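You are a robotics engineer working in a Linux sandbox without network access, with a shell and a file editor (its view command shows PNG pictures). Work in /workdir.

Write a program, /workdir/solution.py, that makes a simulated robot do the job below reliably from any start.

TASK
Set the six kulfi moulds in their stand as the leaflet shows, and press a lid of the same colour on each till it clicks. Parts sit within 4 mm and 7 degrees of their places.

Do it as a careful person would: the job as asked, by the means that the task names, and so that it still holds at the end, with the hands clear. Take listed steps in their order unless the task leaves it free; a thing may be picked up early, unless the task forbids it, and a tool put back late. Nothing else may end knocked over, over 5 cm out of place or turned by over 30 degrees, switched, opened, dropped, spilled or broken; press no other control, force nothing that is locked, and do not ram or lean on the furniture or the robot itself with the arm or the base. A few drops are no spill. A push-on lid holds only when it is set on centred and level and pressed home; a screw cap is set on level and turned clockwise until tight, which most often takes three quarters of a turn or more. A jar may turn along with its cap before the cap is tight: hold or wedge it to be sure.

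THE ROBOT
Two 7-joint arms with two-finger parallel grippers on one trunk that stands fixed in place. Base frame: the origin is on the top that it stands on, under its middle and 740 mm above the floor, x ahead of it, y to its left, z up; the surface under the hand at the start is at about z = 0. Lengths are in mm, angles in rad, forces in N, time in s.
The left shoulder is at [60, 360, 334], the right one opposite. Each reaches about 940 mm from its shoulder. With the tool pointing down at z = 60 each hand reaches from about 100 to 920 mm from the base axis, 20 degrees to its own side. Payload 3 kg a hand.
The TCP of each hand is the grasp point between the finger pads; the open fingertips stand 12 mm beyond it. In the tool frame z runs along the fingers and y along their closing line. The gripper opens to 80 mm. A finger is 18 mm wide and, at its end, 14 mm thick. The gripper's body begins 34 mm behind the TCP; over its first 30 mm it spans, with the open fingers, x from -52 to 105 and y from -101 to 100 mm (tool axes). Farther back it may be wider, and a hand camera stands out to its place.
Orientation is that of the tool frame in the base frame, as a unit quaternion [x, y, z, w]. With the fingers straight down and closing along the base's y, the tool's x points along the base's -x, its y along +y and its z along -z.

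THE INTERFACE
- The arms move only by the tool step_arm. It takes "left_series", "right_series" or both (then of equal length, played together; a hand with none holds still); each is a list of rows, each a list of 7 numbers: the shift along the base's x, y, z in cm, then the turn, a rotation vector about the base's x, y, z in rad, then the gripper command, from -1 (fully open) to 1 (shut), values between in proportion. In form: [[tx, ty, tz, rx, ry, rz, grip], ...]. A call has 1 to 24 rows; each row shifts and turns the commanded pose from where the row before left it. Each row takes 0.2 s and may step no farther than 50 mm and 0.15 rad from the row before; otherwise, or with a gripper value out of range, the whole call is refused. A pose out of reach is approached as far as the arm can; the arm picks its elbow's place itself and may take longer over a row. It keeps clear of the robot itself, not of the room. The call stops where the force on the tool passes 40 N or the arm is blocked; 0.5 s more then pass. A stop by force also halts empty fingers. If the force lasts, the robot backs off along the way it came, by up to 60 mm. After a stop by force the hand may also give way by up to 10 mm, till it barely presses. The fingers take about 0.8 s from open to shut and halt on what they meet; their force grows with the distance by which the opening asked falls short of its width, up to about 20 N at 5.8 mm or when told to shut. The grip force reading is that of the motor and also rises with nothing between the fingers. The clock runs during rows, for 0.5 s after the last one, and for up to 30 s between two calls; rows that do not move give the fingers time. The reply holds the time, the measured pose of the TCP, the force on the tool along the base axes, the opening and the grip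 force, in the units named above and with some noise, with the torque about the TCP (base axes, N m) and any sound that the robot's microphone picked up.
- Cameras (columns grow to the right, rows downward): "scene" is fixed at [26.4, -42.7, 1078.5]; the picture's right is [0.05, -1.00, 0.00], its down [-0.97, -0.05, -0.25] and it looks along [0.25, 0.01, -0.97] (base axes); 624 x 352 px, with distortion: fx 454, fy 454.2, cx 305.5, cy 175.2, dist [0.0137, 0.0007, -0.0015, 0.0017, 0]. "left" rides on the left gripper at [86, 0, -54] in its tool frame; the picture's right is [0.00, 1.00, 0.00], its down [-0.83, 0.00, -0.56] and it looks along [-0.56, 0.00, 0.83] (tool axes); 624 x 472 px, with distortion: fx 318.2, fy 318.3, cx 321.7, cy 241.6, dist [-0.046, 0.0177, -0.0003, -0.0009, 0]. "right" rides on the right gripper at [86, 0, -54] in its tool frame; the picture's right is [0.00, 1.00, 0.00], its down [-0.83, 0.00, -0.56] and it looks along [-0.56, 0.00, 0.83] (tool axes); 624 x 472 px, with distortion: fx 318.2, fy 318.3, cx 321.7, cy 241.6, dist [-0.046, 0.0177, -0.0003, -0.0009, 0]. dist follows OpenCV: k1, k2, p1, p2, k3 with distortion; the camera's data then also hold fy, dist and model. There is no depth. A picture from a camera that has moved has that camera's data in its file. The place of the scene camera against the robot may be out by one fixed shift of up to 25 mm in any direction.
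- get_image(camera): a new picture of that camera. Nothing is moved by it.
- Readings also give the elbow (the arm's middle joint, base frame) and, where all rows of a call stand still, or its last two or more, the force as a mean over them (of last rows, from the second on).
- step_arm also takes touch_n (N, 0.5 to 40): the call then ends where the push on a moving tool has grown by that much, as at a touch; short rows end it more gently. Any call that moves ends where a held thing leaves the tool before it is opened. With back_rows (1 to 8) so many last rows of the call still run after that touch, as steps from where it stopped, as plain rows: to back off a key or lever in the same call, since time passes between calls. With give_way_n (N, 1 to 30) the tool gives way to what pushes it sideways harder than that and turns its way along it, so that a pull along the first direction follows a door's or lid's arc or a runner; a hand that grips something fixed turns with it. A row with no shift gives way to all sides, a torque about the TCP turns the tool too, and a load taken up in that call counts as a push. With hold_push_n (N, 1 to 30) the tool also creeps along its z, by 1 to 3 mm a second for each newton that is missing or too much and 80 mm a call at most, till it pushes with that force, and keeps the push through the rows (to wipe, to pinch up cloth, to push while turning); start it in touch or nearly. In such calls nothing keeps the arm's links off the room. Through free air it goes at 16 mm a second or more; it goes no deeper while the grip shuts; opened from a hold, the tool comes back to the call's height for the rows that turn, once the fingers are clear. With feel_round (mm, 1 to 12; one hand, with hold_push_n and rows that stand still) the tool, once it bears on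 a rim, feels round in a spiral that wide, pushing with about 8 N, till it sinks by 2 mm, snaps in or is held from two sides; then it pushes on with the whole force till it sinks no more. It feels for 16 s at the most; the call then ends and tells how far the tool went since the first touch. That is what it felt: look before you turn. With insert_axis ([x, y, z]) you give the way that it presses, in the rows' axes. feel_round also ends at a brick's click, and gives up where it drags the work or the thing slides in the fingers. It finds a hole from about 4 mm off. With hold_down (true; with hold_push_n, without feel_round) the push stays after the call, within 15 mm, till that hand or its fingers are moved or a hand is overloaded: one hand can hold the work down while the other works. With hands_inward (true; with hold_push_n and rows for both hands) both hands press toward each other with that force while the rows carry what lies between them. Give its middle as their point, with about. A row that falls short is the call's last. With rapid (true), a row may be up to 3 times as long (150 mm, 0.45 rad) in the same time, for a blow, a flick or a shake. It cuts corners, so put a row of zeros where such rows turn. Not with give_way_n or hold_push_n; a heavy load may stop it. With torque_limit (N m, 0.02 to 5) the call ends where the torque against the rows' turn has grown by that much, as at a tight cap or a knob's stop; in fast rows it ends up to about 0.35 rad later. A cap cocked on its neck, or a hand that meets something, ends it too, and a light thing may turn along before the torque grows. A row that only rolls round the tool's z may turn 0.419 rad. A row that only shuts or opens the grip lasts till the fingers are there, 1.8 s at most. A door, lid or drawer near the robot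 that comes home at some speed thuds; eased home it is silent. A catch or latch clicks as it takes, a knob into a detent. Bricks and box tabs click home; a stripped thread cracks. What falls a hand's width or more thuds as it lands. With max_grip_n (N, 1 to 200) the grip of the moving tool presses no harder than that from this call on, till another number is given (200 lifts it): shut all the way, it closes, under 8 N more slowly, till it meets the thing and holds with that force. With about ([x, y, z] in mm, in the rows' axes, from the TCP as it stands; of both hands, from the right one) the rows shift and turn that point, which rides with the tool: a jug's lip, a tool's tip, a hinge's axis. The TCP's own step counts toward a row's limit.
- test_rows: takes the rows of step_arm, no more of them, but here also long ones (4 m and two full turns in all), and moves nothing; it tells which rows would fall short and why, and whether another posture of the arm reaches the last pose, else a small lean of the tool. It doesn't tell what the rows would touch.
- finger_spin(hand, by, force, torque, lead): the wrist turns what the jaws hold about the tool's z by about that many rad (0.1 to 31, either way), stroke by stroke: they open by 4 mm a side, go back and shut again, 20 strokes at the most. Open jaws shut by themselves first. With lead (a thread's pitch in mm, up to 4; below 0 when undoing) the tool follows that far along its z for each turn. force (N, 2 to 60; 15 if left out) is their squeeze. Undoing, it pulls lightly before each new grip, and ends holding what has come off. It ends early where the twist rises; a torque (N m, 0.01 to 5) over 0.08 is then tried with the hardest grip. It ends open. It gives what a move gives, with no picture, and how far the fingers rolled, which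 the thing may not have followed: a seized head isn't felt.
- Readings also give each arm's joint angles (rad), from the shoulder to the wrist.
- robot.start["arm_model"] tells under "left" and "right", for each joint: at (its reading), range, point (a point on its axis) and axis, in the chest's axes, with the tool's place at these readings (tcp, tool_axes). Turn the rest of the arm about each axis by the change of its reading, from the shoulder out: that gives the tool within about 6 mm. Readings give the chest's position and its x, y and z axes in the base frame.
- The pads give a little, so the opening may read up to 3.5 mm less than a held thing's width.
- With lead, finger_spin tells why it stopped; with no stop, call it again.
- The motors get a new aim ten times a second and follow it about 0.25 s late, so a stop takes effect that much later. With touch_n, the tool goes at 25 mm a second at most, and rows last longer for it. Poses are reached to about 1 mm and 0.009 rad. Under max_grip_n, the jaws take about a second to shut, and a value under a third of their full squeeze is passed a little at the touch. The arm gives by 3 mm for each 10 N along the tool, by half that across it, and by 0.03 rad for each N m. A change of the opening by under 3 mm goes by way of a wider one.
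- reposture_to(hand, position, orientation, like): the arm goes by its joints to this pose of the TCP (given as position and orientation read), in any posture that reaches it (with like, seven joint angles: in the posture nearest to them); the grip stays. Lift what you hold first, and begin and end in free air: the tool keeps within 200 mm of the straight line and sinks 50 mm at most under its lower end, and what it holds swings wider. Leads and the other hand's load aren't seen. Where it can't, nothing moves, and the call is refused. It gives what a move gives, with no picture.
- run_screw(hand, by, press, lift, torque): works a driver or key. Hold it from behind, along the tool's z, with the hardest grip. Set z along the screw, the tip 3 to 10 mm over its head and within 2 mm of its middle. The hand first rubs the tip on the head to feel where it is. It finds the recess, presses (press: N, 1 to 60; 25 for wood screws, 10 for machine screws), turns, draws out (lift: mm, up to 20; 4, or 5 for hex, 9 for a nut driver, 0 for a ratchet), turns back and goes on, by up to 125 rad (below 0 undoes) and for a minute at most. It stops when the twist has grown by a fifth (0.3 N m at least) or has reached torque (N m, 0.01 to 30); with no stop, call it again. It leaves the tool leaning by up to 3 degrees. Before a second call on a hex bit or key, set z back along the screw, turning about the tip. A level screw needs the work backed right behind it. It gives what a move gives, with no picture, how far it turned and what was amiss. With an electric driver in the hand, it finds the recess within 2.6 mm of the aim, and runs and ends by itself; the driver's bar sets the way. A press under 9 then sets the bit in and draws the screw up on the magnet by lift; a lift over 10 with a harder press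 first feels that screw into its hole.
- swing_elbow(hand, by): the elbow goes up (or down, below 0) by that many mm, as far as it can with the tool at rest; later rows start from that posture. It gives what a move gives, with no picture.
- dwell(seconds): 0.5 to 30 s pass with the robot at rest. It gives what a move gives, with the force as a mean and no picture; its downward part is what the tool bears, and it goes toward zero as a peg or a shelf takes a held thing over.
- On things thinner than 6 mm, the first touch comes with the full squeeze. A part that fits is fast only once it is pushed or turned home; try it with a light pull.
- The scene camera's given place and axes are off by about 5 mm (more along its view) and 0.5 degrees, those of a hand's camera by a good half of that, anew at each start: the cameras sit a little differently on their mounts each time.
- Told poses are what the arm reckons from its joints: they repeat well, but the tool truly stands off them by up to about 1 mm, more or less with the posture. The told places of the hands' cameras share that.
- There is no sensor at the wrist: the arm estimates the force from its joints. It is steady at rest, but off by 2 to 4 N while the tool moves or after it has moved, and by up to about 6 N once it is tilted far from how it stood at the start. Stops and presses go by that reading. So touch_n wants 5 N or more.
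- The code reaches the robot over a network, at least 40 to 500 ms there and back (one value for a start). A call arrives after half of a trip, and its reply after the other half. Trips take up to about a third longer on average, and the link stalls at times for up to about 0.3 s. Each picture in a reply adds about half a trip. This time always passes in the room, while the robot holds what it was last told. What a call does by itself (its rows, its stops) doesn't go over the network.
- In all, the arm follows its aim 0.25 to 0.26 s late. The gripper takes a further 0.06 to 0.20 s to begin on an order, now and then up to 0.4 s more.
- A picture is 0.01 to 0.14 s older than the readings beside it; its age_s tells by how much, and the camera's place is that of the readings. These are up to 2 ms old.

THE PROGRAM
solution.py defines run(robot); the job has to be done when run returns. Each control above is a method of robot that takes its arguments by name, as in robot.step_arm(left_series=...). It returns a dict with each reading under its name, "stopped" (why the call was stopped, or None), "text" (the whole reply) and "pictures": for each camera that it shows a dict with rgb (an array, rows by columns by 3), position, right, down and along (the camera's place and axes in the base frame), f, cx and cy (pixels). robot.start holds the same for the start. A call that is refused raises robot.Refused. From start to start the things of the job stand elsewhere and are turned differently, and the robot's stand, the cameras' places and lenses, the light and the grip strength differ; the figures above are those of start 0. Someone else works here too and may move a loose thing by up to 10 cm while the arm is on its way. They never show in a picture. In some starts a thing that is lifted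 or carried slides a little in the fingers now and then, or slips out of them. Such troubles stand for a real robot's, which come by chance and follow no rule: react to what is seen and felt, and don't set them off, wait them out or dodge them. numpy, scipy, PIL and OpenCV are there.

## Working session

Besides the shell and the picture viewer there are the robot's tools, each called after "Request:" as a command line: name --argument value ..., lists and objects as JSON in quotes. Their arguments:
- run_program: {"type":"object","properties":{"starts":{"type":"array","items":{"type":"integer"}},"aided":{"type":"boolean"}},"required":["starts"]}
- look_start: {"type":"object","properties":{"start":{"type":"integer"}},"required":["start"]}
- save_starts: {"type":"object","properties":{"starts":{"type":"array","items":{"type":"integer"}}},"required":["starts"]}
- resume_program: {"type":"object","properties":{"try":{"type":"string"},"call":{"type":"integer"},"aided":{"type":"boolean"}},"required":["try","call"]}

Start 0 reads:
time_s: 0.0
left_position: [613.7, 289.8, 256.0]
left_orientation: [-0.002, 1.0, 0.0, 0.001]
left_force: [0.0, 0.0, 0.0]
left_ft_torque: [0.0, 0.0, 0.0]
left_finger_gap: 80.0
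left_finger_force: 0.1
left_joint angles: [0.077, 0.117, 0.051, 2.129, -0.007, 0.895, 0.134]
left_elbow: [177.9, 347.0, 638.1]
right_position: [576.8, -248.4, 328.0]
right_orientation: [-0.002, 1.0, 0.001, 0.001]
right_force: [0.0, 0.0, 0.0]
right_ft_torque: [0.0, 0.0, 0.0]
right_finger_gap: 80.0
right_finger_force: 0.0
right_joint angles: [0.103, -0.054, 0.108, 2.143, 0.009, 1.049, 0.204]
right_elbow: [124.0, -344.2, 654.1]
chest position: [0.1, -0.1, 333.9]
chest axes: [[1.0, 0.0004, 0.0], [-0.0004, 1.0, 0.0], [0.0, 0.0, 1.0]]
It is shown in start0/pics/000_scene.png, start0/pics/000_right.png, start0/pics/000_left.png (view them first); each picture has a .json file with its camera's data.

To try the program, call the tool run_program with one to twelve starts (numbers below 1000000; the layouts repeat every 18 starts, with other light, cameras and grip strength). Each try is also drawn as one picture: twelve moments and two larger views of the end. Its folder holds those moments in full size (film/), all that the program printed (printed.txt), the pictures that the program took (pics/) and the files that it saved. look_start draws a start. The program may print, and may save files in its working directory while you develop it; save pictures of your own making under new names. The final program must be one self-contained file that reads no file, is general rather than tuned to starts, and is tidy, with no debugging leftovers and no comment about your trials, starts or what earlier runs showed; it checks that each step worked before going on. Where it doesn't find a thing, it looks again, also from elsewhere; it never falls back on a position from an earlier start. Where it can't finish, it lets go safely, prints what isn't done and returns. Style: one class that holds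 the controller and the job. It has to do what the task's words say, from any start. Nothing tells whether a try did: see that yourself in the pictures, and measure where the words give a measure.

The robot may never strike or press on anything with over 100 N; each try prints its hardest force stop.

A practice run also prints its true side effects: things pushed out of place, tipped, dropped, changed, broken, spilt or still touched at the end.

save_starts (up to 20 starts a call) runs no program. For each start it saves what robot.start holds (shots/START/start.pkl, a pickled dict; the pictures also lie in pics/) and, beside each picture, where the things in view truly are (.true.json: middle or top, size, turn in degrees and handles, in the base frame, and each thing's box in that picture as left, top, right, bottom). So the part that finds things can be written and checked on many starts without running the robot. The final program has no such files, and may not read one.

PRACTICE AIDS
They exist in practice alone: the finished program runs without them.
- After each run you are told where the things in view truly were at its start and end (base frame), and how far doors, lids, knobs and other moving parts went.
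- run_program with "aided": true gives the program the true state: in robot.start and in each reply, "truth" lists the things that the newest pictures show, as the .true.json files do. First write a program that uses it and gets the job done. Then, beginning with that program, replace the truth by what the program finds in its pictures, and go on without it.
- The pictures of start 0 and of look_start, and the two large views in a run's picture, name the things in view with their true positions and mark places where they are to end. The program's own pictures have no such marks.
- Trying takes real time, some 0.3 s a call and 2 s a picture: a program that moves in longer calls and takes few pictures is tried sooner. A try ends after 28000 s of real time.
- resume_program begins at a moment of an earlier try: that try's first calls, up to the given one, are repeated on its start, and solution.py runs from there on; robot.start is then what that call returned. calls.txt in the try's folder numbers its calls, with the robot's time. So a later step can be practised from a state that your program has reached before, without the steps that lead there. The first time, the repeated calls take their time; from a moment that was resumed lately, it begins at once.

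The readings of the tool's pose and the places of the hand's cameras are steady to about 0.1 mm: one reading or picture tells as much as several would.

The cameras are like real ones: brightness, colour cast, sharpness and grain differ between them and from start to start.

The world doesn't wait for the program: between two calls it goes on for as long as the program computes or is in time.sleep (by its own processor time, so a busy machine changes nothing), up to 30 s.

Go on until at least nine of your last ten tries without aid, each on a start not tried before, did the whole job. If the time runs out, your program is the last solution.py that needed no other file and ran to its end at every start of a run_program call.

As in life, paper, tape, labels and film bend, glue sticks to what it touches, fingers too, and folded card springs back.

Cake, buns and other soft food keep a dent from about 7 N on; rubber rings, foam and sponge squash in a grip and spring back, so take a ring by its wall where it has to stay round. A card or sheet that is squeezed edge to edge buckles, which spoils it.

```bash
cd /workdir; ls -laR . | head -60; cat start0/pics/*.json; nproc; free -g
```

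```text
.:
total 16
drwxr-xr-x  4 agent agent 4096 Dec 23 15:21 .
drwxr-xr-x 22 root  root  4096 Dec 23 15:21 ..
drwxr-xr-x  2 agent agent 4096 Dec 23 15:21 pics
drwxr-xr-x  3 agent agent 4096 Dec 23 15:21 start0

./pics:
total 8
drwxr-xr-x 2 agent agent 4096 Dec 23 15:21 .
drwxr-xr-x 4 agent agent 4096 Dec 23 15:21 ..

./start0:
total 12
drwxr-xr-x 3 agent agent 4096 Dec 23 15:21 .
drwxr-xr-x 4 agent agent 4096 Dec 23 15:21 ..
drwxr-xr-x 2 agent agent 4096 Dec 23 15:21 pics

./start0/pics:
total 1072
drwxr-xr-x 2 agent agent   4096 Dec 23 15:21 .
drwxr-xr-x 3 agent agent   4096 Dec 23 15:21 ..
-rw-r--r-- 1 agent agent    272 Jan  1  1970 000_left.json
-rw-r--r-- 1 agent agent 338673 Jan  1  1970 000_left.png
-rw-r--r-- 1 agent agent    271 Jan  1  1970 000_right.json
-rw-r--r-- 1 agent agent 397273 Jan  1  1970 000_right.png
-rw-r--r-- 1 agent agent    272 Jan  1  1970 000_scene.json
-rw-r--r-- 1 agent agent 339083 Jan  1  1970 000_scene.png
{"position": [527.0, 289.8, 311.1], "right": [-0.0037, 1.0, -0.0009], "down": [0.8262, 0.0036, 0.5634], "along": [0.5634, 0.0013, -0.8262], "f": 318.2, "cx": 321.7, "cy": 241.6, "fy": 318.3, "dist": [-0.046, 0.0177, -0.0003, -0.0009, 0], "model": "radial", "age_s": 0.016}{"position": [489.5, -250.0, 382.4], "right": [-0.004, 1.0, 0.0012], "down": [0.8262, 0.0026, 0.5634], "along": [0.5634, 0.0032, -0.8262], "f": 318.2, "cx": 321.7, "cy": 241.6, "fy": 318.3, "dist": [-0.046, 0.0177, -0.0003, -0.0009, 0], "model": "radial", "age_s": 0.047}{"position": [26.4, -42.7, 1078.5], "right": [0.0549, -0.9985, 0.0], "down": [-0.9664, -0.0532, -0.2513], "along": [0.251, 0.0138, -0.9679], "f": 454.0, "cx": 305.5, "cy": 175.2, "fy": 454.2, "dist": [0.0137, 0.0007, -0.0015, 0.0017, 0], "model": "radial", "age_s": 0.095}2
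               total        used        free      shared  buff/cache   available
Mem:               3           0           3           0           0           3
Swap:              0           0           0
```

View /workdir/start0/pics/000_scene.png

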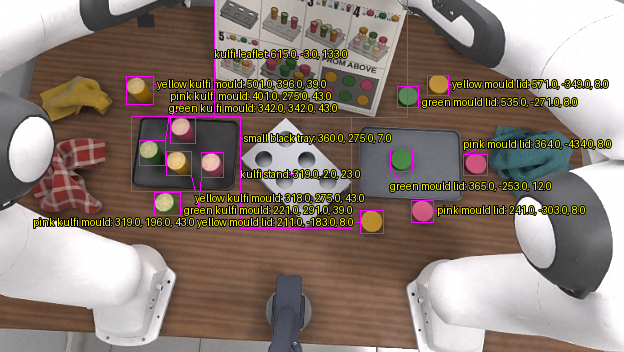

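View /workdir/start0/pics/000_right.png

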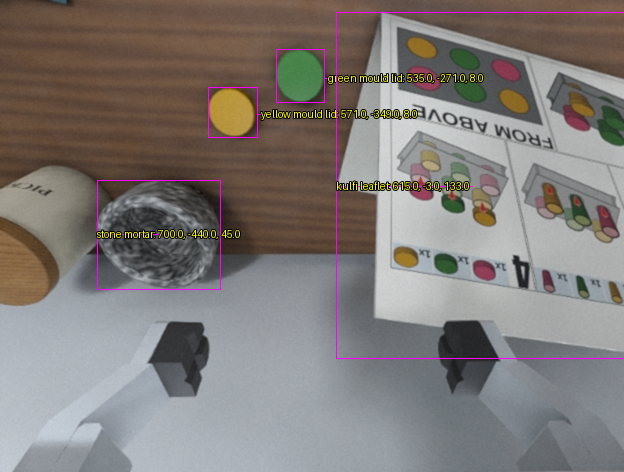

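View /workdir/start0/pics/000_left.png

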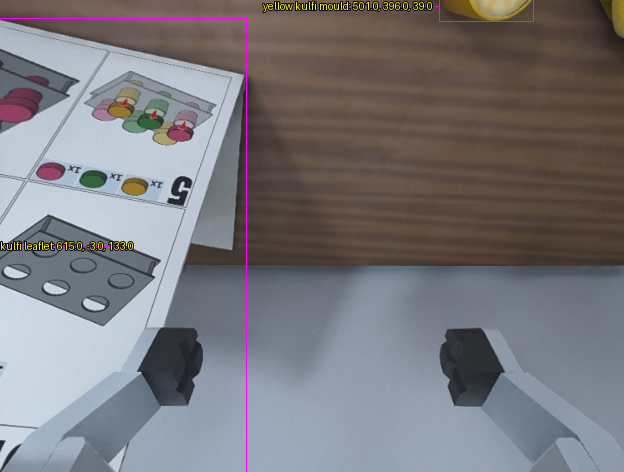

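Request:
save_starts --starts '[0,1,2,3,4,5,6,7,8,9,10,11,12,13,14,15,16,17]'

```text
shots/0: start.pkl, pics/000_scene.true.json, pics/000_right.true.json, pics/000_left.true.json
shots/1: start.pkl, pics/000_scene.true.json, pics/000_right.true.json, pics/000_left.true.json
shots/2: start.pkl, pics/000_scene.true.json, pics/000_right.true.json, pics/000_left.true.json
shots/3: start.pkl, pics/000_scene.true.json, pics/000_right.true.json, pics/000_left.true.json
shots/4: start.pkl, pics/000_scene.true.json, pics/000_right.true.json, pics/000_left.true.json
shots/5: start.pkl, pics/000_scene.true.json, pics/000_right.true.json, pics/000_left.true.json
shots/6: start.pkl, pics/000_scene.true.json, pics/000_right.true.json, pics/000_left.true.json
shots/7: start.pkl, pics/000_scene.true.json, pics/000_right.true.json, pics/000_left.true.json
shots/8: start.pkl, pics/000_scene.true.json, pics/000_right.true.json, pics/000_left.true.json
shots/9: start.pkl, pics/000_scene.true.json, pics/000_right.true.json, pics/000_left.true.json
shots/10: start.pkl, pics/000_scene.true.json, pics/000_right.true.json, pics/000_left.true.json
shots/11: start.pkl, pics/000_scene.true.json, pics/000_right.true.json, pics/000_left.true.json
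shots/12: start.pkl, pics/000_scene.true.json, pics/000_right.true.json, pics/000_left.true.json
shots/13: start.pkl, pics/000_scene.true.json, pics/000_right.true.json, pics/000_left.true.json
shots/14: start.pkl, pics/000_scene.true.json, pics/000_right.true.json, pics/000_left.true.json
shots/15: start.pkl, pics/000_scene.true.json, pics/000_right.true.json, pics/000_left.true.json
shots/16: start.pkl, pics/000_scene.true.json, pics/000_right.true.json, pics/000_left.true.json
shots/17: start.pkl, pics/000_scene.true.json, pics/000_right.true.json, pics/000_left.true.json
```

```bash
cd /workdir; ls -R shots/0; cat shots/0/pics/000_scene.true.json; echo; python3 -c "
import pickle
s=pickle.load(open('shots/0/start.pkl','rb'))
for k,v in s.items():
    if k!='pictures': print(k,':',v)
    else:
        for c,p in v.items(): print(c,{a:(b if a!='rgb' else b.shape) for a,b in p.items()})
"; python3 -c "import cv2,scipy,numpy,sys;print(cv2.__version__,scipy.__version__,numpy.__version__,sys.version)"; pip list 2>/dev/null
```

```text
shots/0:
pics
start.pkl

shots/0/pics:
000_left.json
000_left.png
000_left.true.json
000_right.json
000_right.png
000_right.true.json
000_scene.json
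000_scene.png
000_scene.true.json
{"time_s": 0.0, "things": [{"name": "kulfi stand", "centre": [319.0, 2.0, 23.0], "size": [224.0, 148.0, 46.0], "yaw": 47.0, "tilt": 0, "foot_top_z": [0.0, 46.0], "box": [240, 117, 351, 228]}, {"name": "yellow kulfi mould", "centre": [318.0, 275.0, 43.0], "size": [45.0, 45.0, 78.0], "yaw": 90.0, "tilt": 0, "foot_top_z": [4.0, 82.0], "box": [166, 151, 191, 175]}, {"name": "green kulfi mould", "centre": [342.0, 342.0, 43.0], "size": [45.0, 45.0, 78.0], "yaw": 140.0, "tilt": 0, "foot_top_z": [4.0, 82.0], "box": [139, 140, 165, 165]}, {"name": "pink kulfi mould", "centre": [319.0, 196.0, 43.0], "size": [45.0, 45.0, 78.0], "yaw": 90.0, "tilt": 0, "foot_top_z": [4.0, 82.0], "box": [201, 152, 223, 177]}, {"name": "pink kulfi mould", "centre": [401.0, 275.0, 43.0], "size": [45.0, 45.0, 78.0], "yaw": 90.0, "tilt": 0, "foot_top_z": [4.0, 82.0], "box": [170, 117, 195, 143]}, {"name": "green kulfi mould", "centre": [221.0, 291.0, 39.0], "size": [45.0, 45.0, 78.0], "yaw": 15.0, "tilt": 0, "foot_top_z": [0.0, 78.0], "box": [154, 192, 180, 215]}, {"name": "yellow kulfi mould", "centre": [501.0, 396.0, 39.0], "size": [45.0, 45.0, 78.0], "yaw": 105.0, "tilt": 0, "foot_top_z": [0.0, 78.0], "box": [126, 76, 153, 104]}, {"name": "yellow mould lid", "centre": [571.0, -349.0, 8.0], "size": [51.0, 51.0, 16.0], "yaw": -152.0, "tilt": 0, "foot_top_z": [0.0, 17.0], "box": [427, 75, 448, 95]}, {"name": "green mould lid", "centre": [535.0, -271.0, 8.0], "size": [51.0, 51.0, 16.0], "yaw": -93.0, "tilt": 0, "foot_top_z": [0.0, 17.0], "box": [397, 86, 418, 107]}, {"name": "pink mould lid", "centre": [241.0, -303.0, 8.0], "size": [51.0, 51.0, 16.0], "yaw": -11.0, "tilt": 0, "foot_top_z": [0.0, 17.0], "box": [411, 200, 433, 222]}, {"name": "pink mould lid", "centre": [364.0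, -434.0, 8.0], "size": [51.0, 51.0, 16.0], "yaw": 90.0, "tilt": 0, "foot_top_z": [0.0, 17.0], "box": [463, 154, 487, 175]}, {"name": "green mould lid", "centre": [365.0, -253.0, 12.0], "size": [51.0, 51.0, 16.0], "yaw": -84.0, "tilt": 0, "foot_top_z": [4.0, 21.0], "box": [390, 149, 412, 171]}, {"name": "yellow mould lid", "centre": [211.0, -183.0, 8.0], "size": [51.0, 51.0, 16.0], "yaw": -158.0, "tilt": 0, "foot_top_z": [0.0, 17.0], "box": [360, 210, 383, 233]}, {"name": "kulfi leaflet", "centre": [615.0, -3.0, 133.0], "size": [420.0, 193.0, 265.0], "yaw": -102.0, "tilt": 0, "foot_top_z": [0.0, 265.0], "box": [214, -5, 407, 117]}, {"name": "small black tray", "centre": [360.0, 275.0, 7.0], "size": [250.0, 180.0, 13.0], "yaw": -90.0, "tilt": 0, "foot_top_z": [0.0, 13.0], "box": [131, 116, 240, 191]}, {"name": "stone mortar", "centre": [700.0, -440.0, 45.0], "size": [130.0, 127.0, 90.0], "yaw": -90.0, "tilt": 0, "foot_top_z": [0.0, 90.0]}]}
stopped : None
text : time_s: 0.0
left_position: [613.7, 289.8, 256.0]
left_orientation: [-0.002, 1.0, 0.0, 0.001]
left_force: [0.0, 0.0, 0.0]
left_ft_torque: [0.0, 0.0, 0.0]
left_finger_gap: 80.0
left_finger_force: 0.1
left_joint angles: [0.077, 0.117, 0.051, 2.129, -0.007, 0.895, 0.134]
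left_elbow: [177.9, 347.0, 638.1]
right_position: [576.8, -248.4, 328.0]
right_orientation: [-0.002, 1.0, 0.001, 0.001]
right_force: [0.0, 0.0, 0.0]
right_ft_torque: [0.0, 0.0, 0.0]
right_finger_gap: 80.0
right_finger_force: 0.0
right_joint angles: [0.103, -0.054, 0.108, 2.143, 0.009, 1.049, 0.204]
right_elbow: [124.0, -344.2, 654.1]
chest position: [0.1, -0.1, 333.9]
chest axes: [[1.0, 0.0004, 0.0], [-0.0004, 1.0, 0.0], [0.0, 0.0, 1.0]]
time_s : 0.0
left_position : [613.7, 289.8, 256.0]
left_orientation : [-0.002, 1.0, 0.0, 0.001]
left_force : [0.0, 0.0, 0.0]
left_ft_torque : [0.0, 0.0, 0.0]
left_finger_gap : 80.0
left_finger_force : 0.1
left_joint angles : [0.077, 0.117, 0.051, 2.129, -0.007, 0.895, 0.134]
left_elbow : [177.9, 347.0, 638.1]
right_position : [576.8, -248.4, 328.0]
right_orientation : [-0.002, 1.0, 0.001, 0.001]
right_force : [0.0, 0.0, 0.0]
right_ft_torque : [0.0, 0.0, 0.0]
right_finger_gap : 80.0
right_finger_force : 0.0
right_joint angles : [0.103, -0.054, 0.108, 2.143, 0.009, 1.049, 0.204]
right_elbow : [124.0, -344.2, 654.1]
chest position : [0.1, -0.1, 333.9]
chest axes : [[1.0, 0.0004, 0.0], [-0.0004, 1.0, 0.0], [0.0, 0.0, 1.0]]
scene {'position': array([  26.4,  -42.7, 1078.5]), 'right': array([ 0.0549, -0.9985,  0.    ]), 'down': array([-0.9664, -0.0532, -0.2513]), 'along': array([ 0.251 ,  0.0138, -0.9679]), 'f': 454.0, 'cx': 305.5, 'cy': 175.2, 'fy': 454.2, 'dist': array([ 0.0137,  0.0007, -0.0015,  0.0017,  0.    ]), 'model': 'radial', 'age_s': 0.095, 'rgb': (352, 624, 3)}
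right {'position': array([ 489.5, -250. ,  382.4]), 'right': array([-0.004 ,  1.    ,  0.0012]), 'down': array([0.8262, 0.0026, 0.5634]), 'along': array([ 0.5634,  0.0032, -0.8262]), 'f': 318.2, 'cx': 321.7, 'cy': 241.6, 'fy': 318.3, 'dist': array([-0.046 ,  0.0177, -0.0003, -0.0009,  0.    ]), 'model': 'radial', 'age_s': 0.047, 'rgb': (472, 624, 3)}
left {'position': array([527. , 289.8, 311.1]), 'right': array([-3.7e-03,  1.0e+00, -9.0e-04]), 'down': array([0.8262, 0.0036, 0.5634]), 'along': array([ 0.5634,  0.0013, -0.8262]), 'f': 318.2, 'cx': 321.7, 'cy': 241.6, 'fy': 318.3, 'dist': array([-0.046 ,  0.0177, -0.0003, -0.0009,  0.    ]), 'model': 'radial', 'age_s': 0.016, 'rgb': (472, 624, 3)}
arm_model : {'left': {'at': [0.07627, 0.11641, 0.05079, 2.12895, -0.00698, 0.89535, 0.13352], 'range': [[-2.86234, 2.86234], [-1.72788, 1.72788], [-2.86234, 2.86234], [0.10472, 3.03687], [-2.86234, 2.86234], [-0.57596, 3.12414], [-3.64774, 2.07694]], 'point': [[60.0, 360.0, 0.0], [60.0, 360.0, 0.0], [96.6, 357.2, 313.9], [177.9, 346.8, 304.3], [526.4, 301.3, 129.0], [526.4, 301.3, 129.0], [613.7, 289.8, 22.1]], 'axis': [[0.0, 0.0, -1.0], [0.0762, 0.9971, 0.0], [-0.1158, 0.0089, -0.9932], [0.1264, 0.992, -0.0059], [-0.7744, 0.1024, 0.6243], [0.1307, 0.9914, -0.0005], [-0.0012, 0.0006, 1.0]], 'slides': [False, False, False, False, False, False, False], 'tcp': [613.9, 289.7, -77.9], 'tool_axes': [[-1.0, -0.0025, -0.0012], [-0.0025, 1.0, -0.0006], [0.0012, -0.0006, -1.0]]}, 'right': {'at': [0.10263, -0.05323, 0.10804, 2.14344, 0.00803, 1.04947, 0.20333], 'range': [[-2.86234, 2.86234], [-1.72788, 1.72788], [-2.86234, 2.86234], [0.10472, 3.03687], [-2.86234, 2.86234], [-0.57596, 3.12414], [-3.64774, 2.07694]], 'point': [[60.0, -360.0, 0.0], [60.0, -360.0, 0.0], [43.3, -361.7, 315.6], [123.8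, -344.5, 320.0], [490.0, -267.0, 200.9], [490.0, -267.0, 200.9], [576.3, -248.8, 94.0]], 'axis': [[0.0, 0.0, 1.0], [-0.1024, 0.9947, 0.0], [-0.053, -0.0055, 0.9986], [-0.2089, 0.9779, -0.0057], [0.8494, 0.1785, -0.4966], [-0.205, 0.9788, 0.0013], [0.0013, 0.0016, -1.0]], 'slides': [False, False, False, False, False, False, False], 'tcp': [576.4, -248.6, -6.0], 'tool_axes': [[-1.0, -0.003, -0.0013], [-0.003, 1.0, 0.0016], [0.0013, 0.0016, -1.0]]}}
4.12.0 1.16.1 2.3.5 3.13.15 (main, Aug  5 2026, 12:25:43) [GCC 15.3.0]
```

```bash
cd /workdir; mkdir -p v; python3 -c "
import cv2,numpy as np
for k in range(3):
    ims=[cv2.imread(f'shots/{i}/pics/000_scene.png') for i in range(k*6,k*6+6)]
    ims=[cv2.resize(i,None,fx=1.5,fy=1.5,interpolation=cv2.INTER_CUBIC) for i in ims]
    print([i.shape for i in ims])
    cv2.imwrite(f'v/m{k}.png',np.vstack([np.hstack(ims[j:j+2]) for j in (0,2,4)]))
"
```

```text
[(528, 936, 3), (528, 936, 3), (528, 936, 3), (528, 936, 3), (528, 936, 3), (528, 936, 3)]
[(528, 936, 3), (528, 936, 3), (528, 936, 3), (528, 936, 3), (528, 936, 3), (528, 936, 3)]
[(528, 936, 3), (528, 936, 3), (528, 936, 3), (528, 936, 3), (528, 936, 3), (528, 936, 3)]
```

View /workdir/v/m0.png

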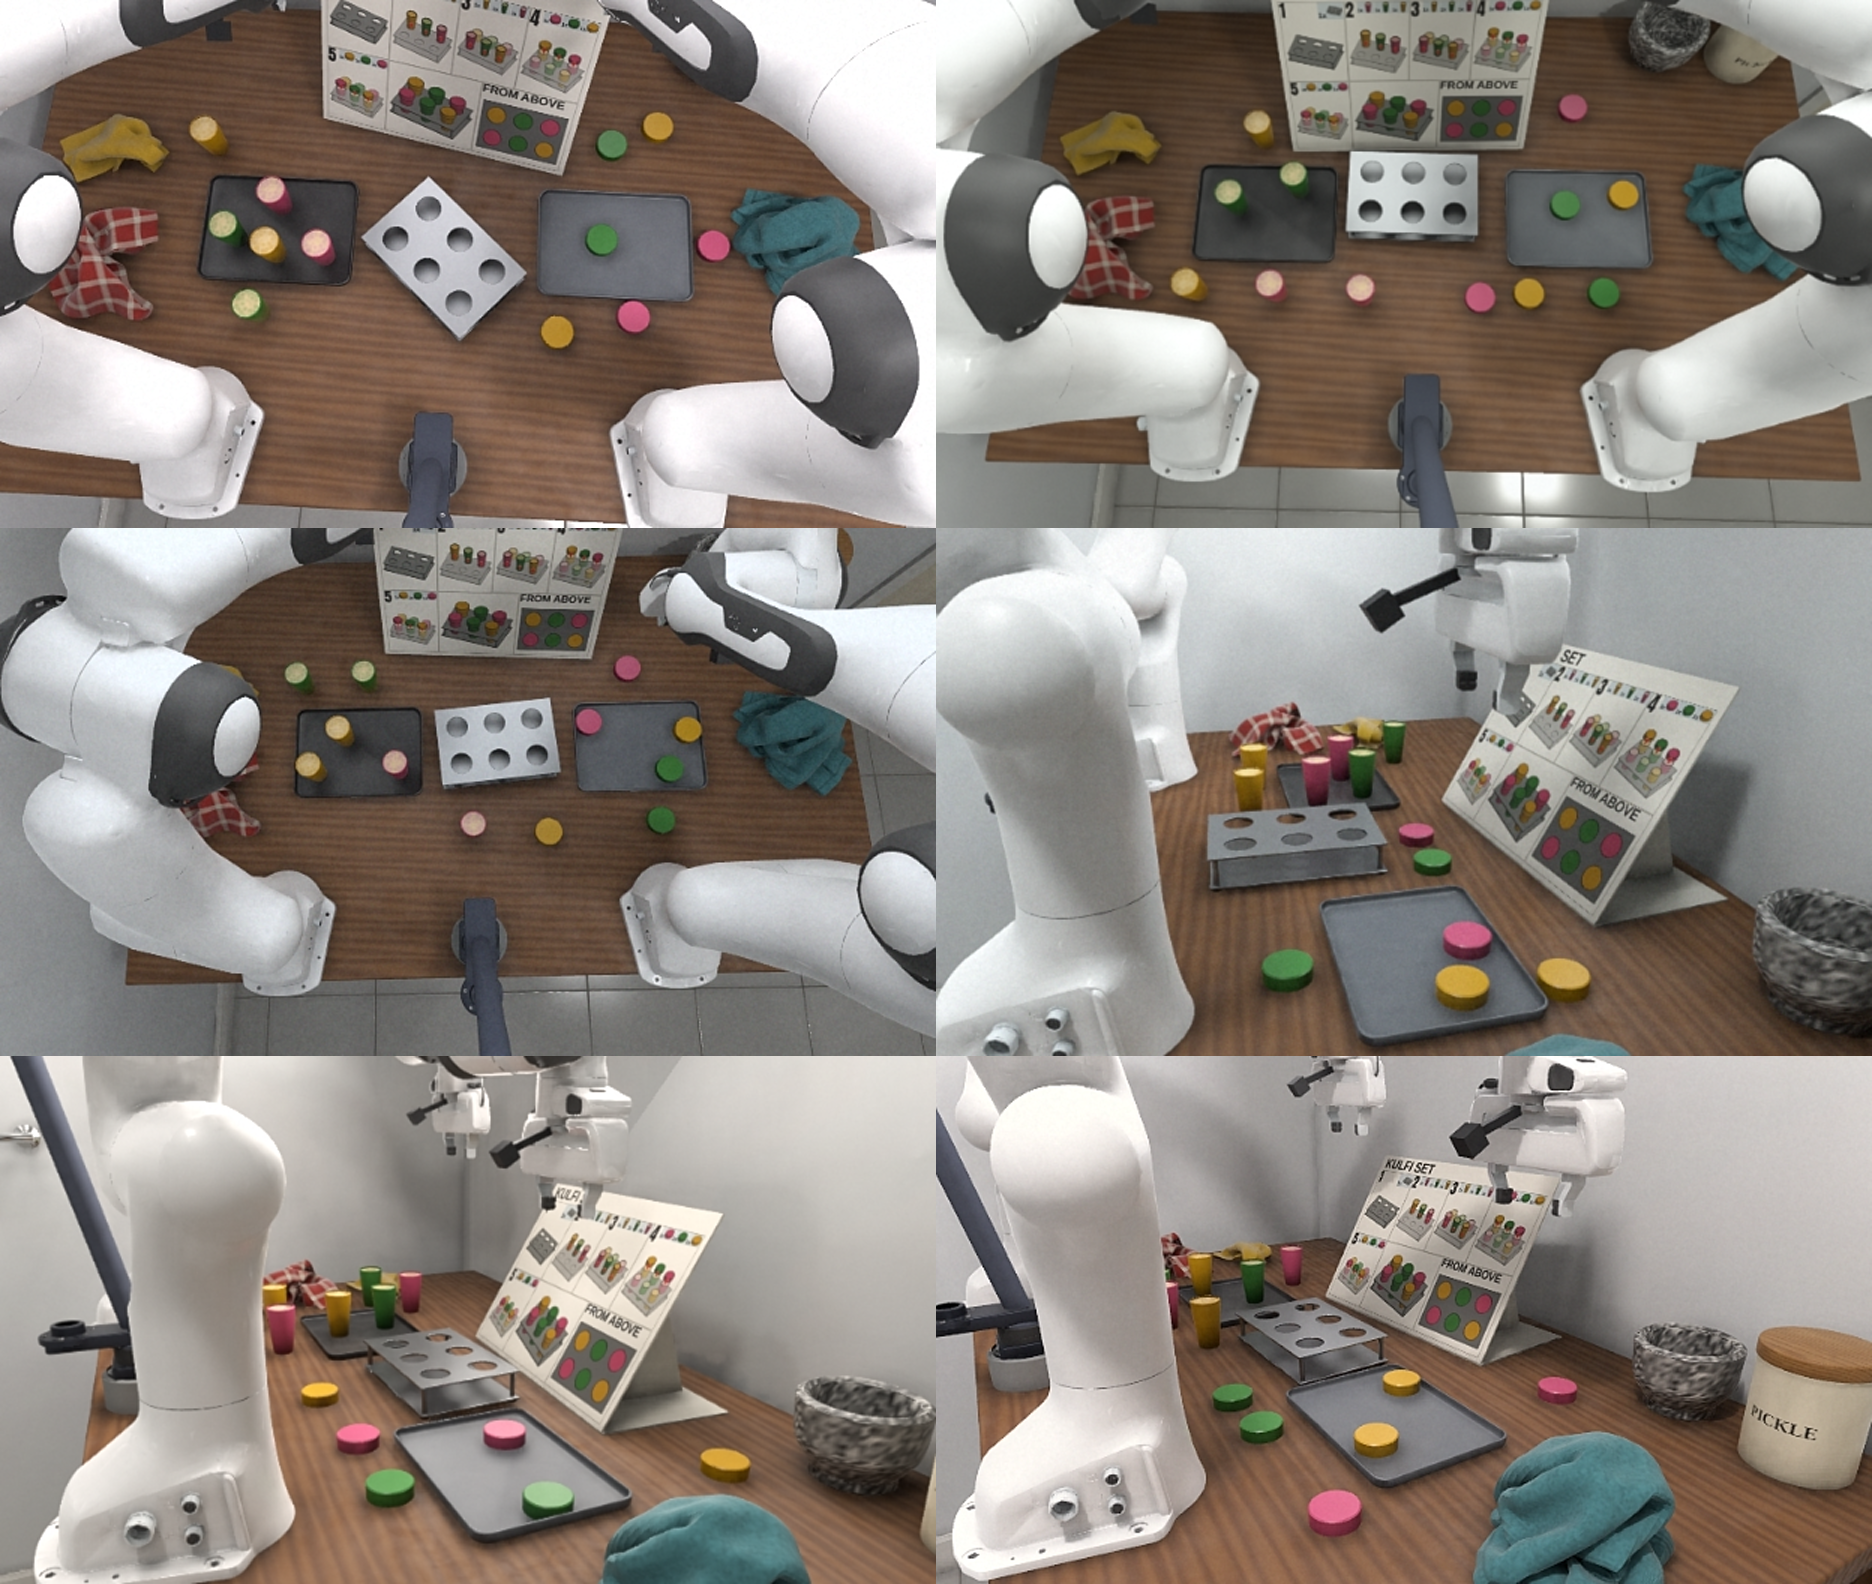

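View /workdir/v/m1.png

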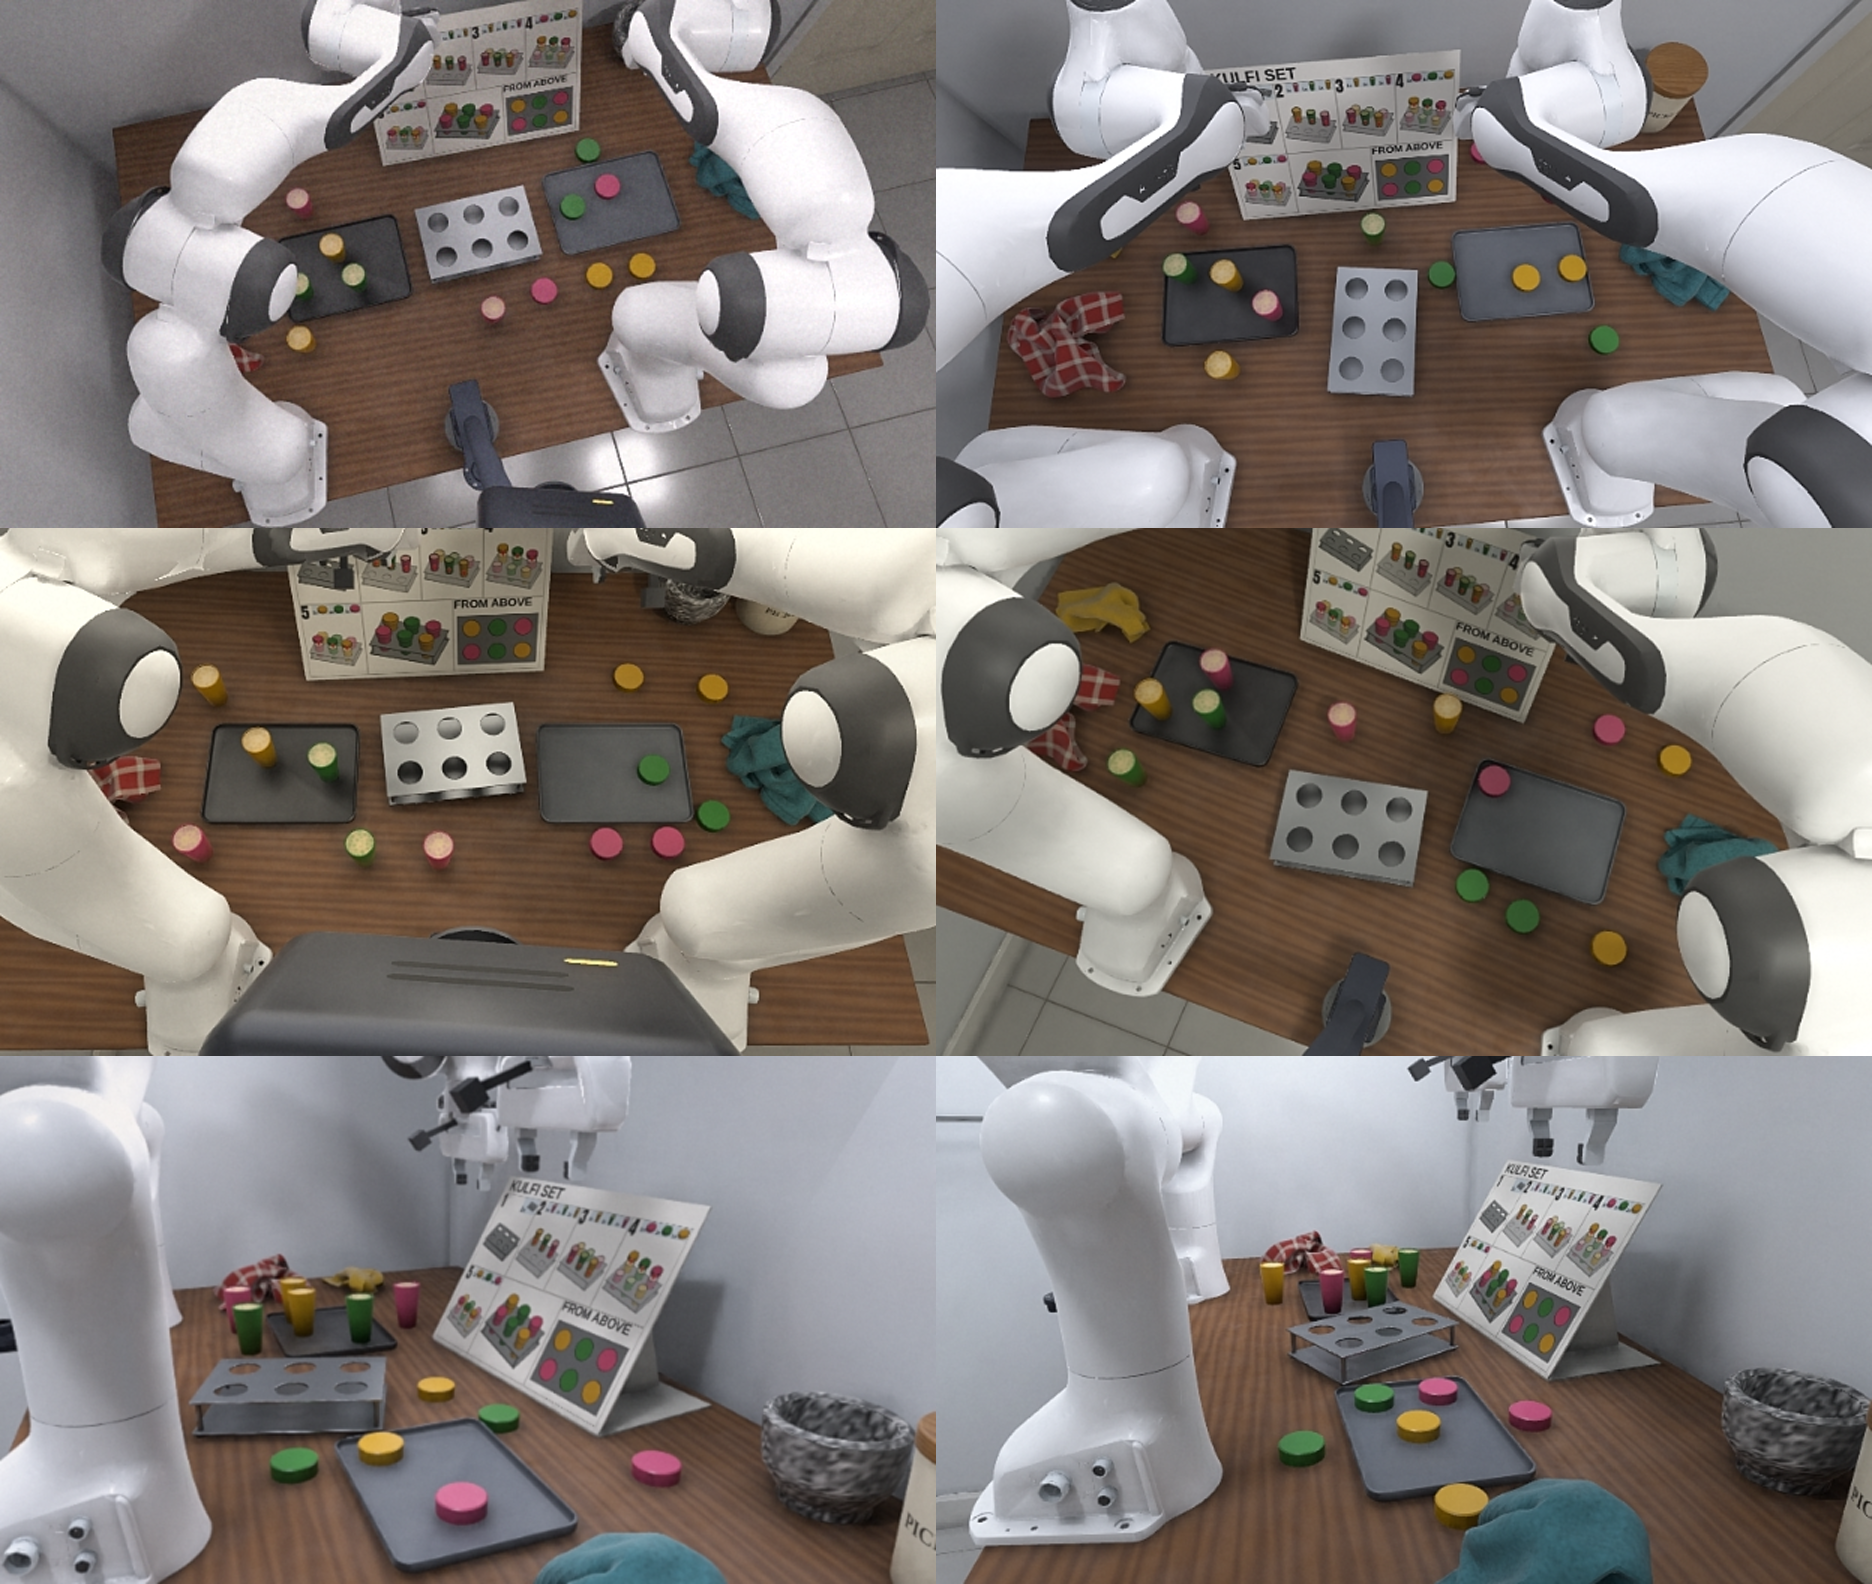

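View /workdir/v/m2.png

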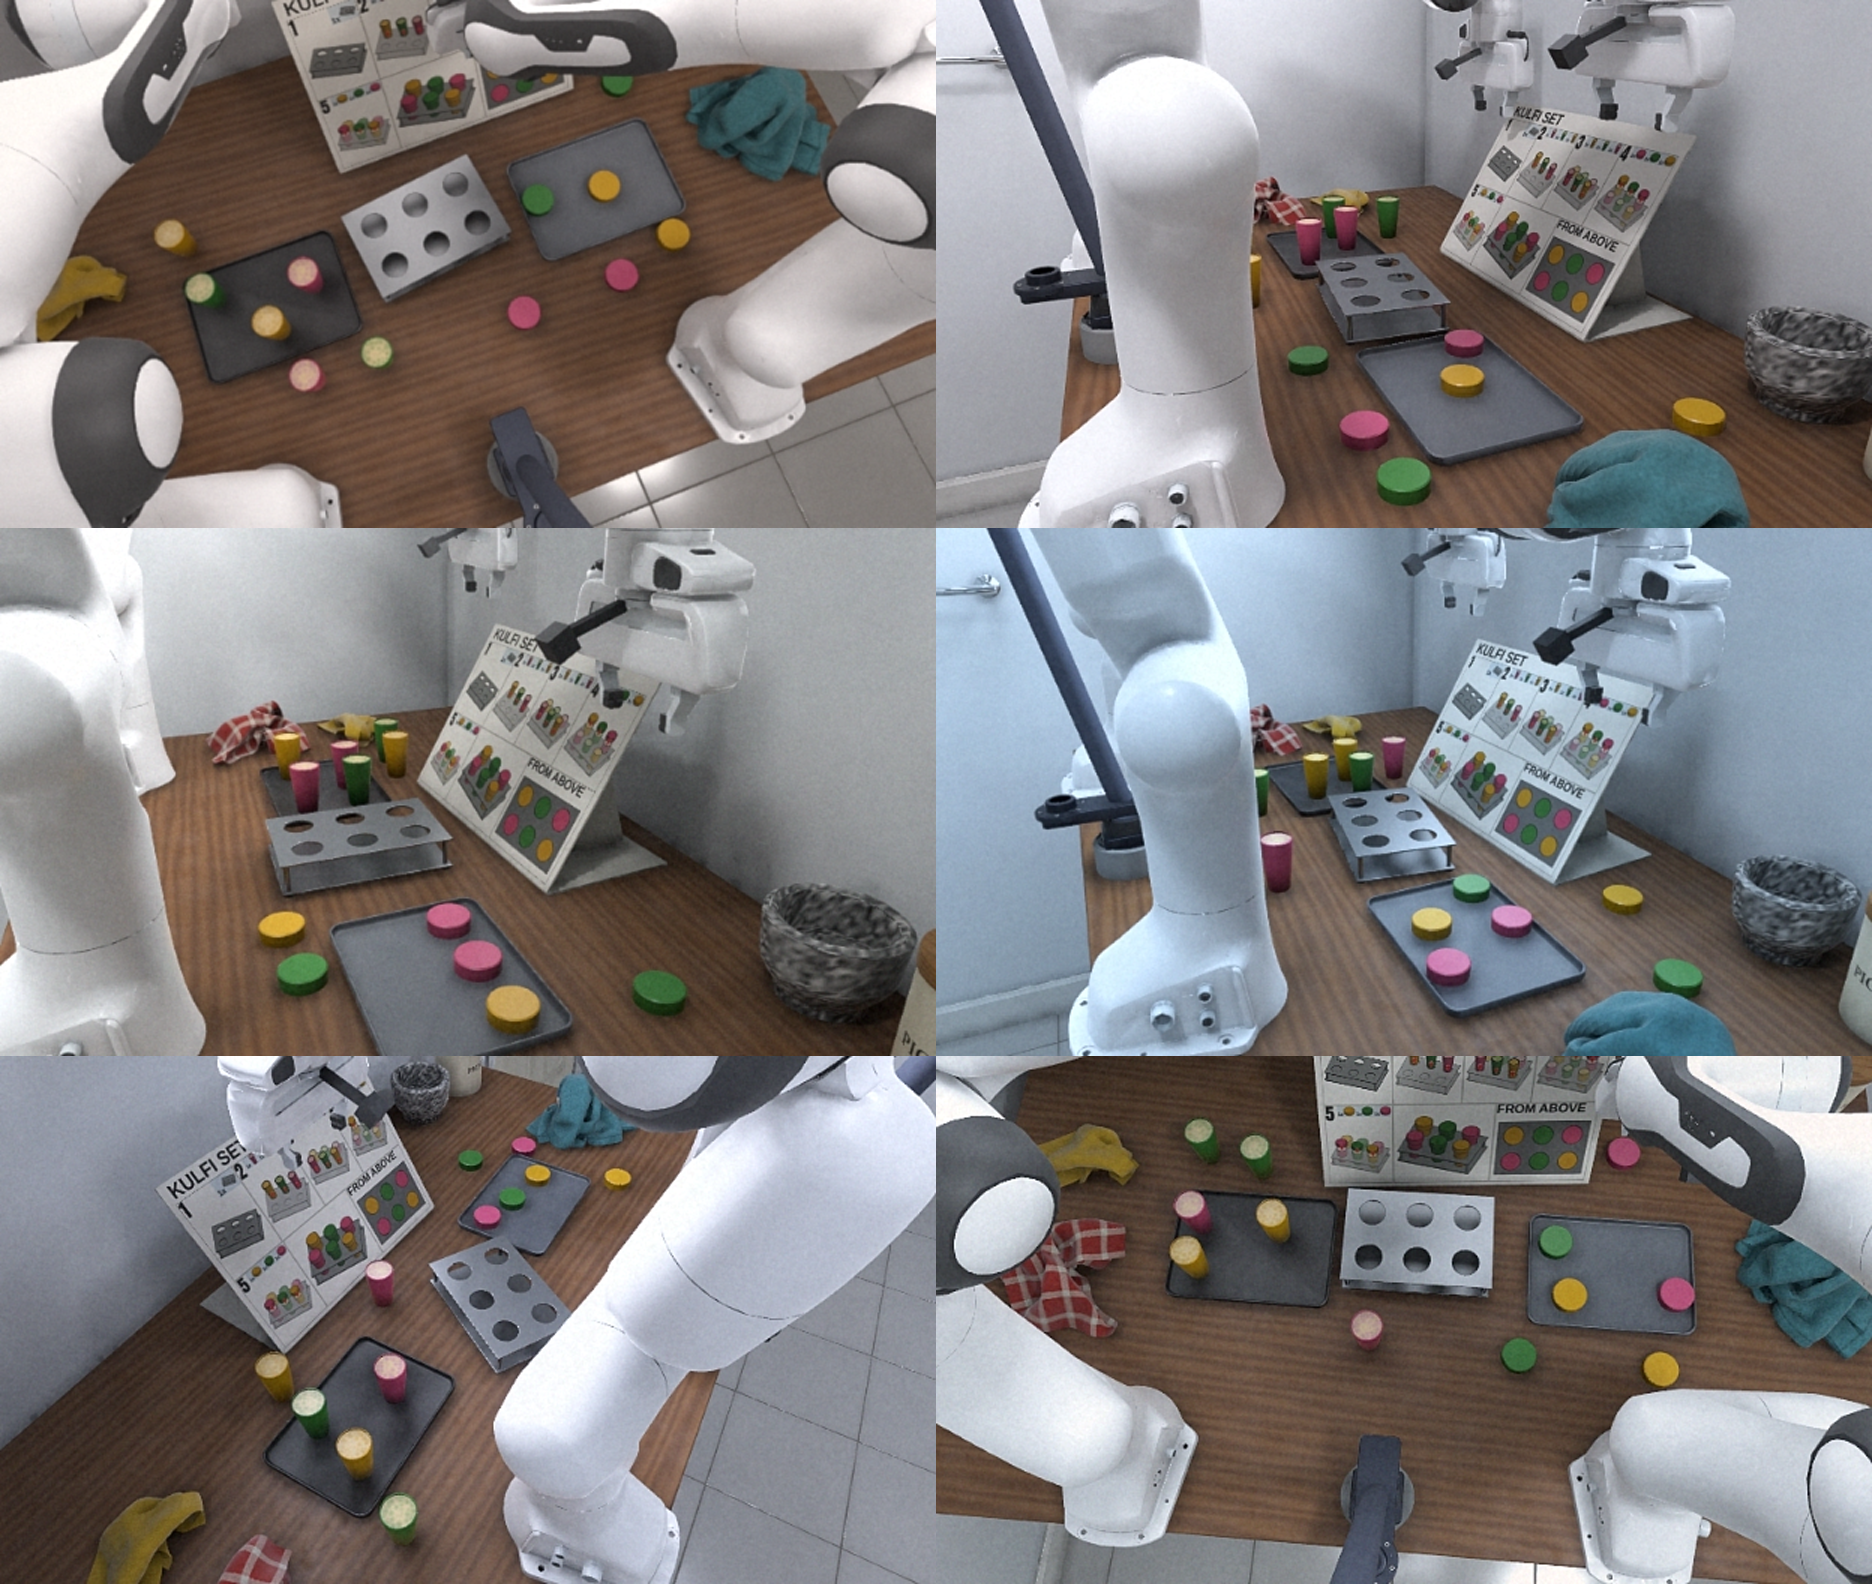

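```bash
cd /workdir; cat > lay.py <<'E'
import json,pickle,glob,numpy as np
for i in range(18):
    th={}
    for c in ('scene','left','right'):
        for t in json.load(open(f'shots/{i}/pics/000_{c}.true.json'))['things']:
            th[(t['name'],tuple(t['centre']))]=t
    s=pickle.load(open(f'shots/{i}/start.pkl','rb'))
    print('==',i,'L',s['left_position'],'R',s['right_position'],s['left_orientation'],'chest',s['chest position'],s['chest axes'][0], 'sh',s['arm_model']['left']['point'][0],s['arm_model']['right']['point'][0])
    p=s['pictures']; print('   cam',p['scene']['position'],p['scene']['f'],p['left']['f'],p['right']['f'],np.round(p['left']['position']-s['left_position'],1),p['left']['along'],p['left']['rgb'].shape)
    print('   ','; '.join(f"{t['name'].replace('kulfi ','').replace('mould lid','L').replace('mould','M')} {[int(v) for v in t['centre']]}"+(f" y{int(t['yaw'])} {[int(v) for v in t['size']]}" if 'mould' not in t['name'] else '') for t in sorted(th.values(),key=lambda t:t['name'][::-1])))
E
python3 lay.py
```

```text
== 0 L [613.7, 289.8, 256.0] R [576.8, -248.4, 328.0] [-0.002, 1.0, 0.0, 0.001] chest [0.1, -0.1, 333.9] [1.0, 0.0004, 0.0] sh [60.0, 360.0, 0.0] [60.0, -360.0, 0.0]
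   cam [  26.4  -42.7 1078.5] 454.0 318.2 318.2 [-86.7   0.   55.1] [ 0.5634  0.0013 -0.8262] (472, 624, 3)
    pink L [241, -303, 8]; pink L [364, -434, 8]; green L [535, -271, 8]; green L [365, -253, 12]; yellow L [571, -349, 8]; yellow L [211, -183, 8]; pink M [319, 196, 43]; pink M [401, 275, 43]; green M [342, 342, 43]; green M [221, 291, 39]; yellow M [318, 275, 43]; yellow M [501, 396, 39]; stand [319, 2, 23] y47 [224, 148, 46]; stone mortar [700, -440, 45] y-90 [130, 127, 90]; leaflet [615, -3, 133] y-102 [420, 193, 265]; small black tray [360, 275, 7] y-90 [250, 180, 13]
== 1 L [570.1, 356.6, 323.8] R [621.0, -151.5, 326.3] [0.0, 1.0, 0.0, 0.0] chest [0.0, -0.0, 333.8] [1.0, 0.0, 0.0] sh [60.0, 360.0, 0.0] [60.0, -360.0, 0.0]
   cam [   5.2   31.7 1047.9] 408.2 318.2 318.2 [-85.2  -0.3  54.9] [ 0.5616  0.0017 -0.8274] (472, 624, 3)Traceback (most recent call last):
  File "/workdir/lay.py", line 10, in <module>
    print('   ','; '.join(f"{t['name'].replace('kulfi ','').replace('mould lid','L').replace('mould','M')} {[int(v) for v in t['centre']]}"+(f" y{int(t['yaw'])} {[int(v) for v in t['size']]}" if 'mould' not in t['name'] else '') for t in sorted(th.values(),key=lambda t:t['name'][::-1])))
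                ~~~~~~~~~^^^^^^^^^^^^^^^^^^^^^^^^^^^^^^^^^^^^^^^^^^^^^^^^^^^^^^^^^^^^^^^^^^^^^^^^^^^^^^^^^^^^^^^^^^^^^^^^^^^^^^^^^^^^^^^^^^^^^^^^^^^^^^^^^^^^^^^^^^^^^^^^^^^^^^^^^^^^^^^^^^^^^^^^^^^^^^^^^^^^^^^^^^^^^^^^^^^^^^^^^^^^^^^^^^^^^^^^^^^^^^^^^^^^^^^^^^^^^^^^^^^^^^^^^^^^^^^^^^^^^^
  File "/workdir/lay.py", line 10, in <genexpr>
    print('   ','; '.join(f"{t['name'].replace('kulfi ','').replace('mould lid','L').replace('mould','M')} {[int(v) for v in t['centre']]}"+(f" y{int(t['yaw'])} {[int(v) for v in t['size']]}" if 'mould' not in t['name'] else '') for t in sorted(th.values(),key=lambda t:t['name'][::-1])))
                                                                                                                                                      ~^^^^^^^
KeyError: 'yaw'
```

Request:
look_start --start 3

```text
time_s: 0.0
left_position: [633.3, 80.3, 305.4]
left_orientation: [0.0, 1.0, 0.0, 0.0]
left_force: [0.0, 0.0, 0.0]
left_ft_torque: [0.0, 0.0, 0.0]
left_finger_gap: 80.0
left_finger_force: 0.0
left_joint angles: [0.375, 0.293, 0.087, 1.747, -0.028, 1.101, 0.471]
left_elbow: [216.1, 290.8, 613.0]
right_position: [401.2, -360.6, 292.4]
right_orientation: [0.001, 1.0, -0.001, 0.0]
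right_force: [0.0, 0.0, 0.0]
right_ft_torque: [0.0, 0.0, 0.0]
right_finger_gap: 80.0
right_finger_force: 0.0
right_joint angles: [-0.035, -0.611, 0.033, 2.759, 0.019, 0.993, -0.016]
right_elbow: [-53.0, -352.9, 640.0]
chest position: [-0.1, -0.0, 334.1]
chest axes: [[1.0, 0.0, 0.0], [0.0, 1.0, 0.0], [0.0, 0.0, 1.0]]
pictures: runs/002_start3/pics/000_scene.png, runs/002_start3/pics/000_right.png, runs/002_start3/pics/000_left.png
```

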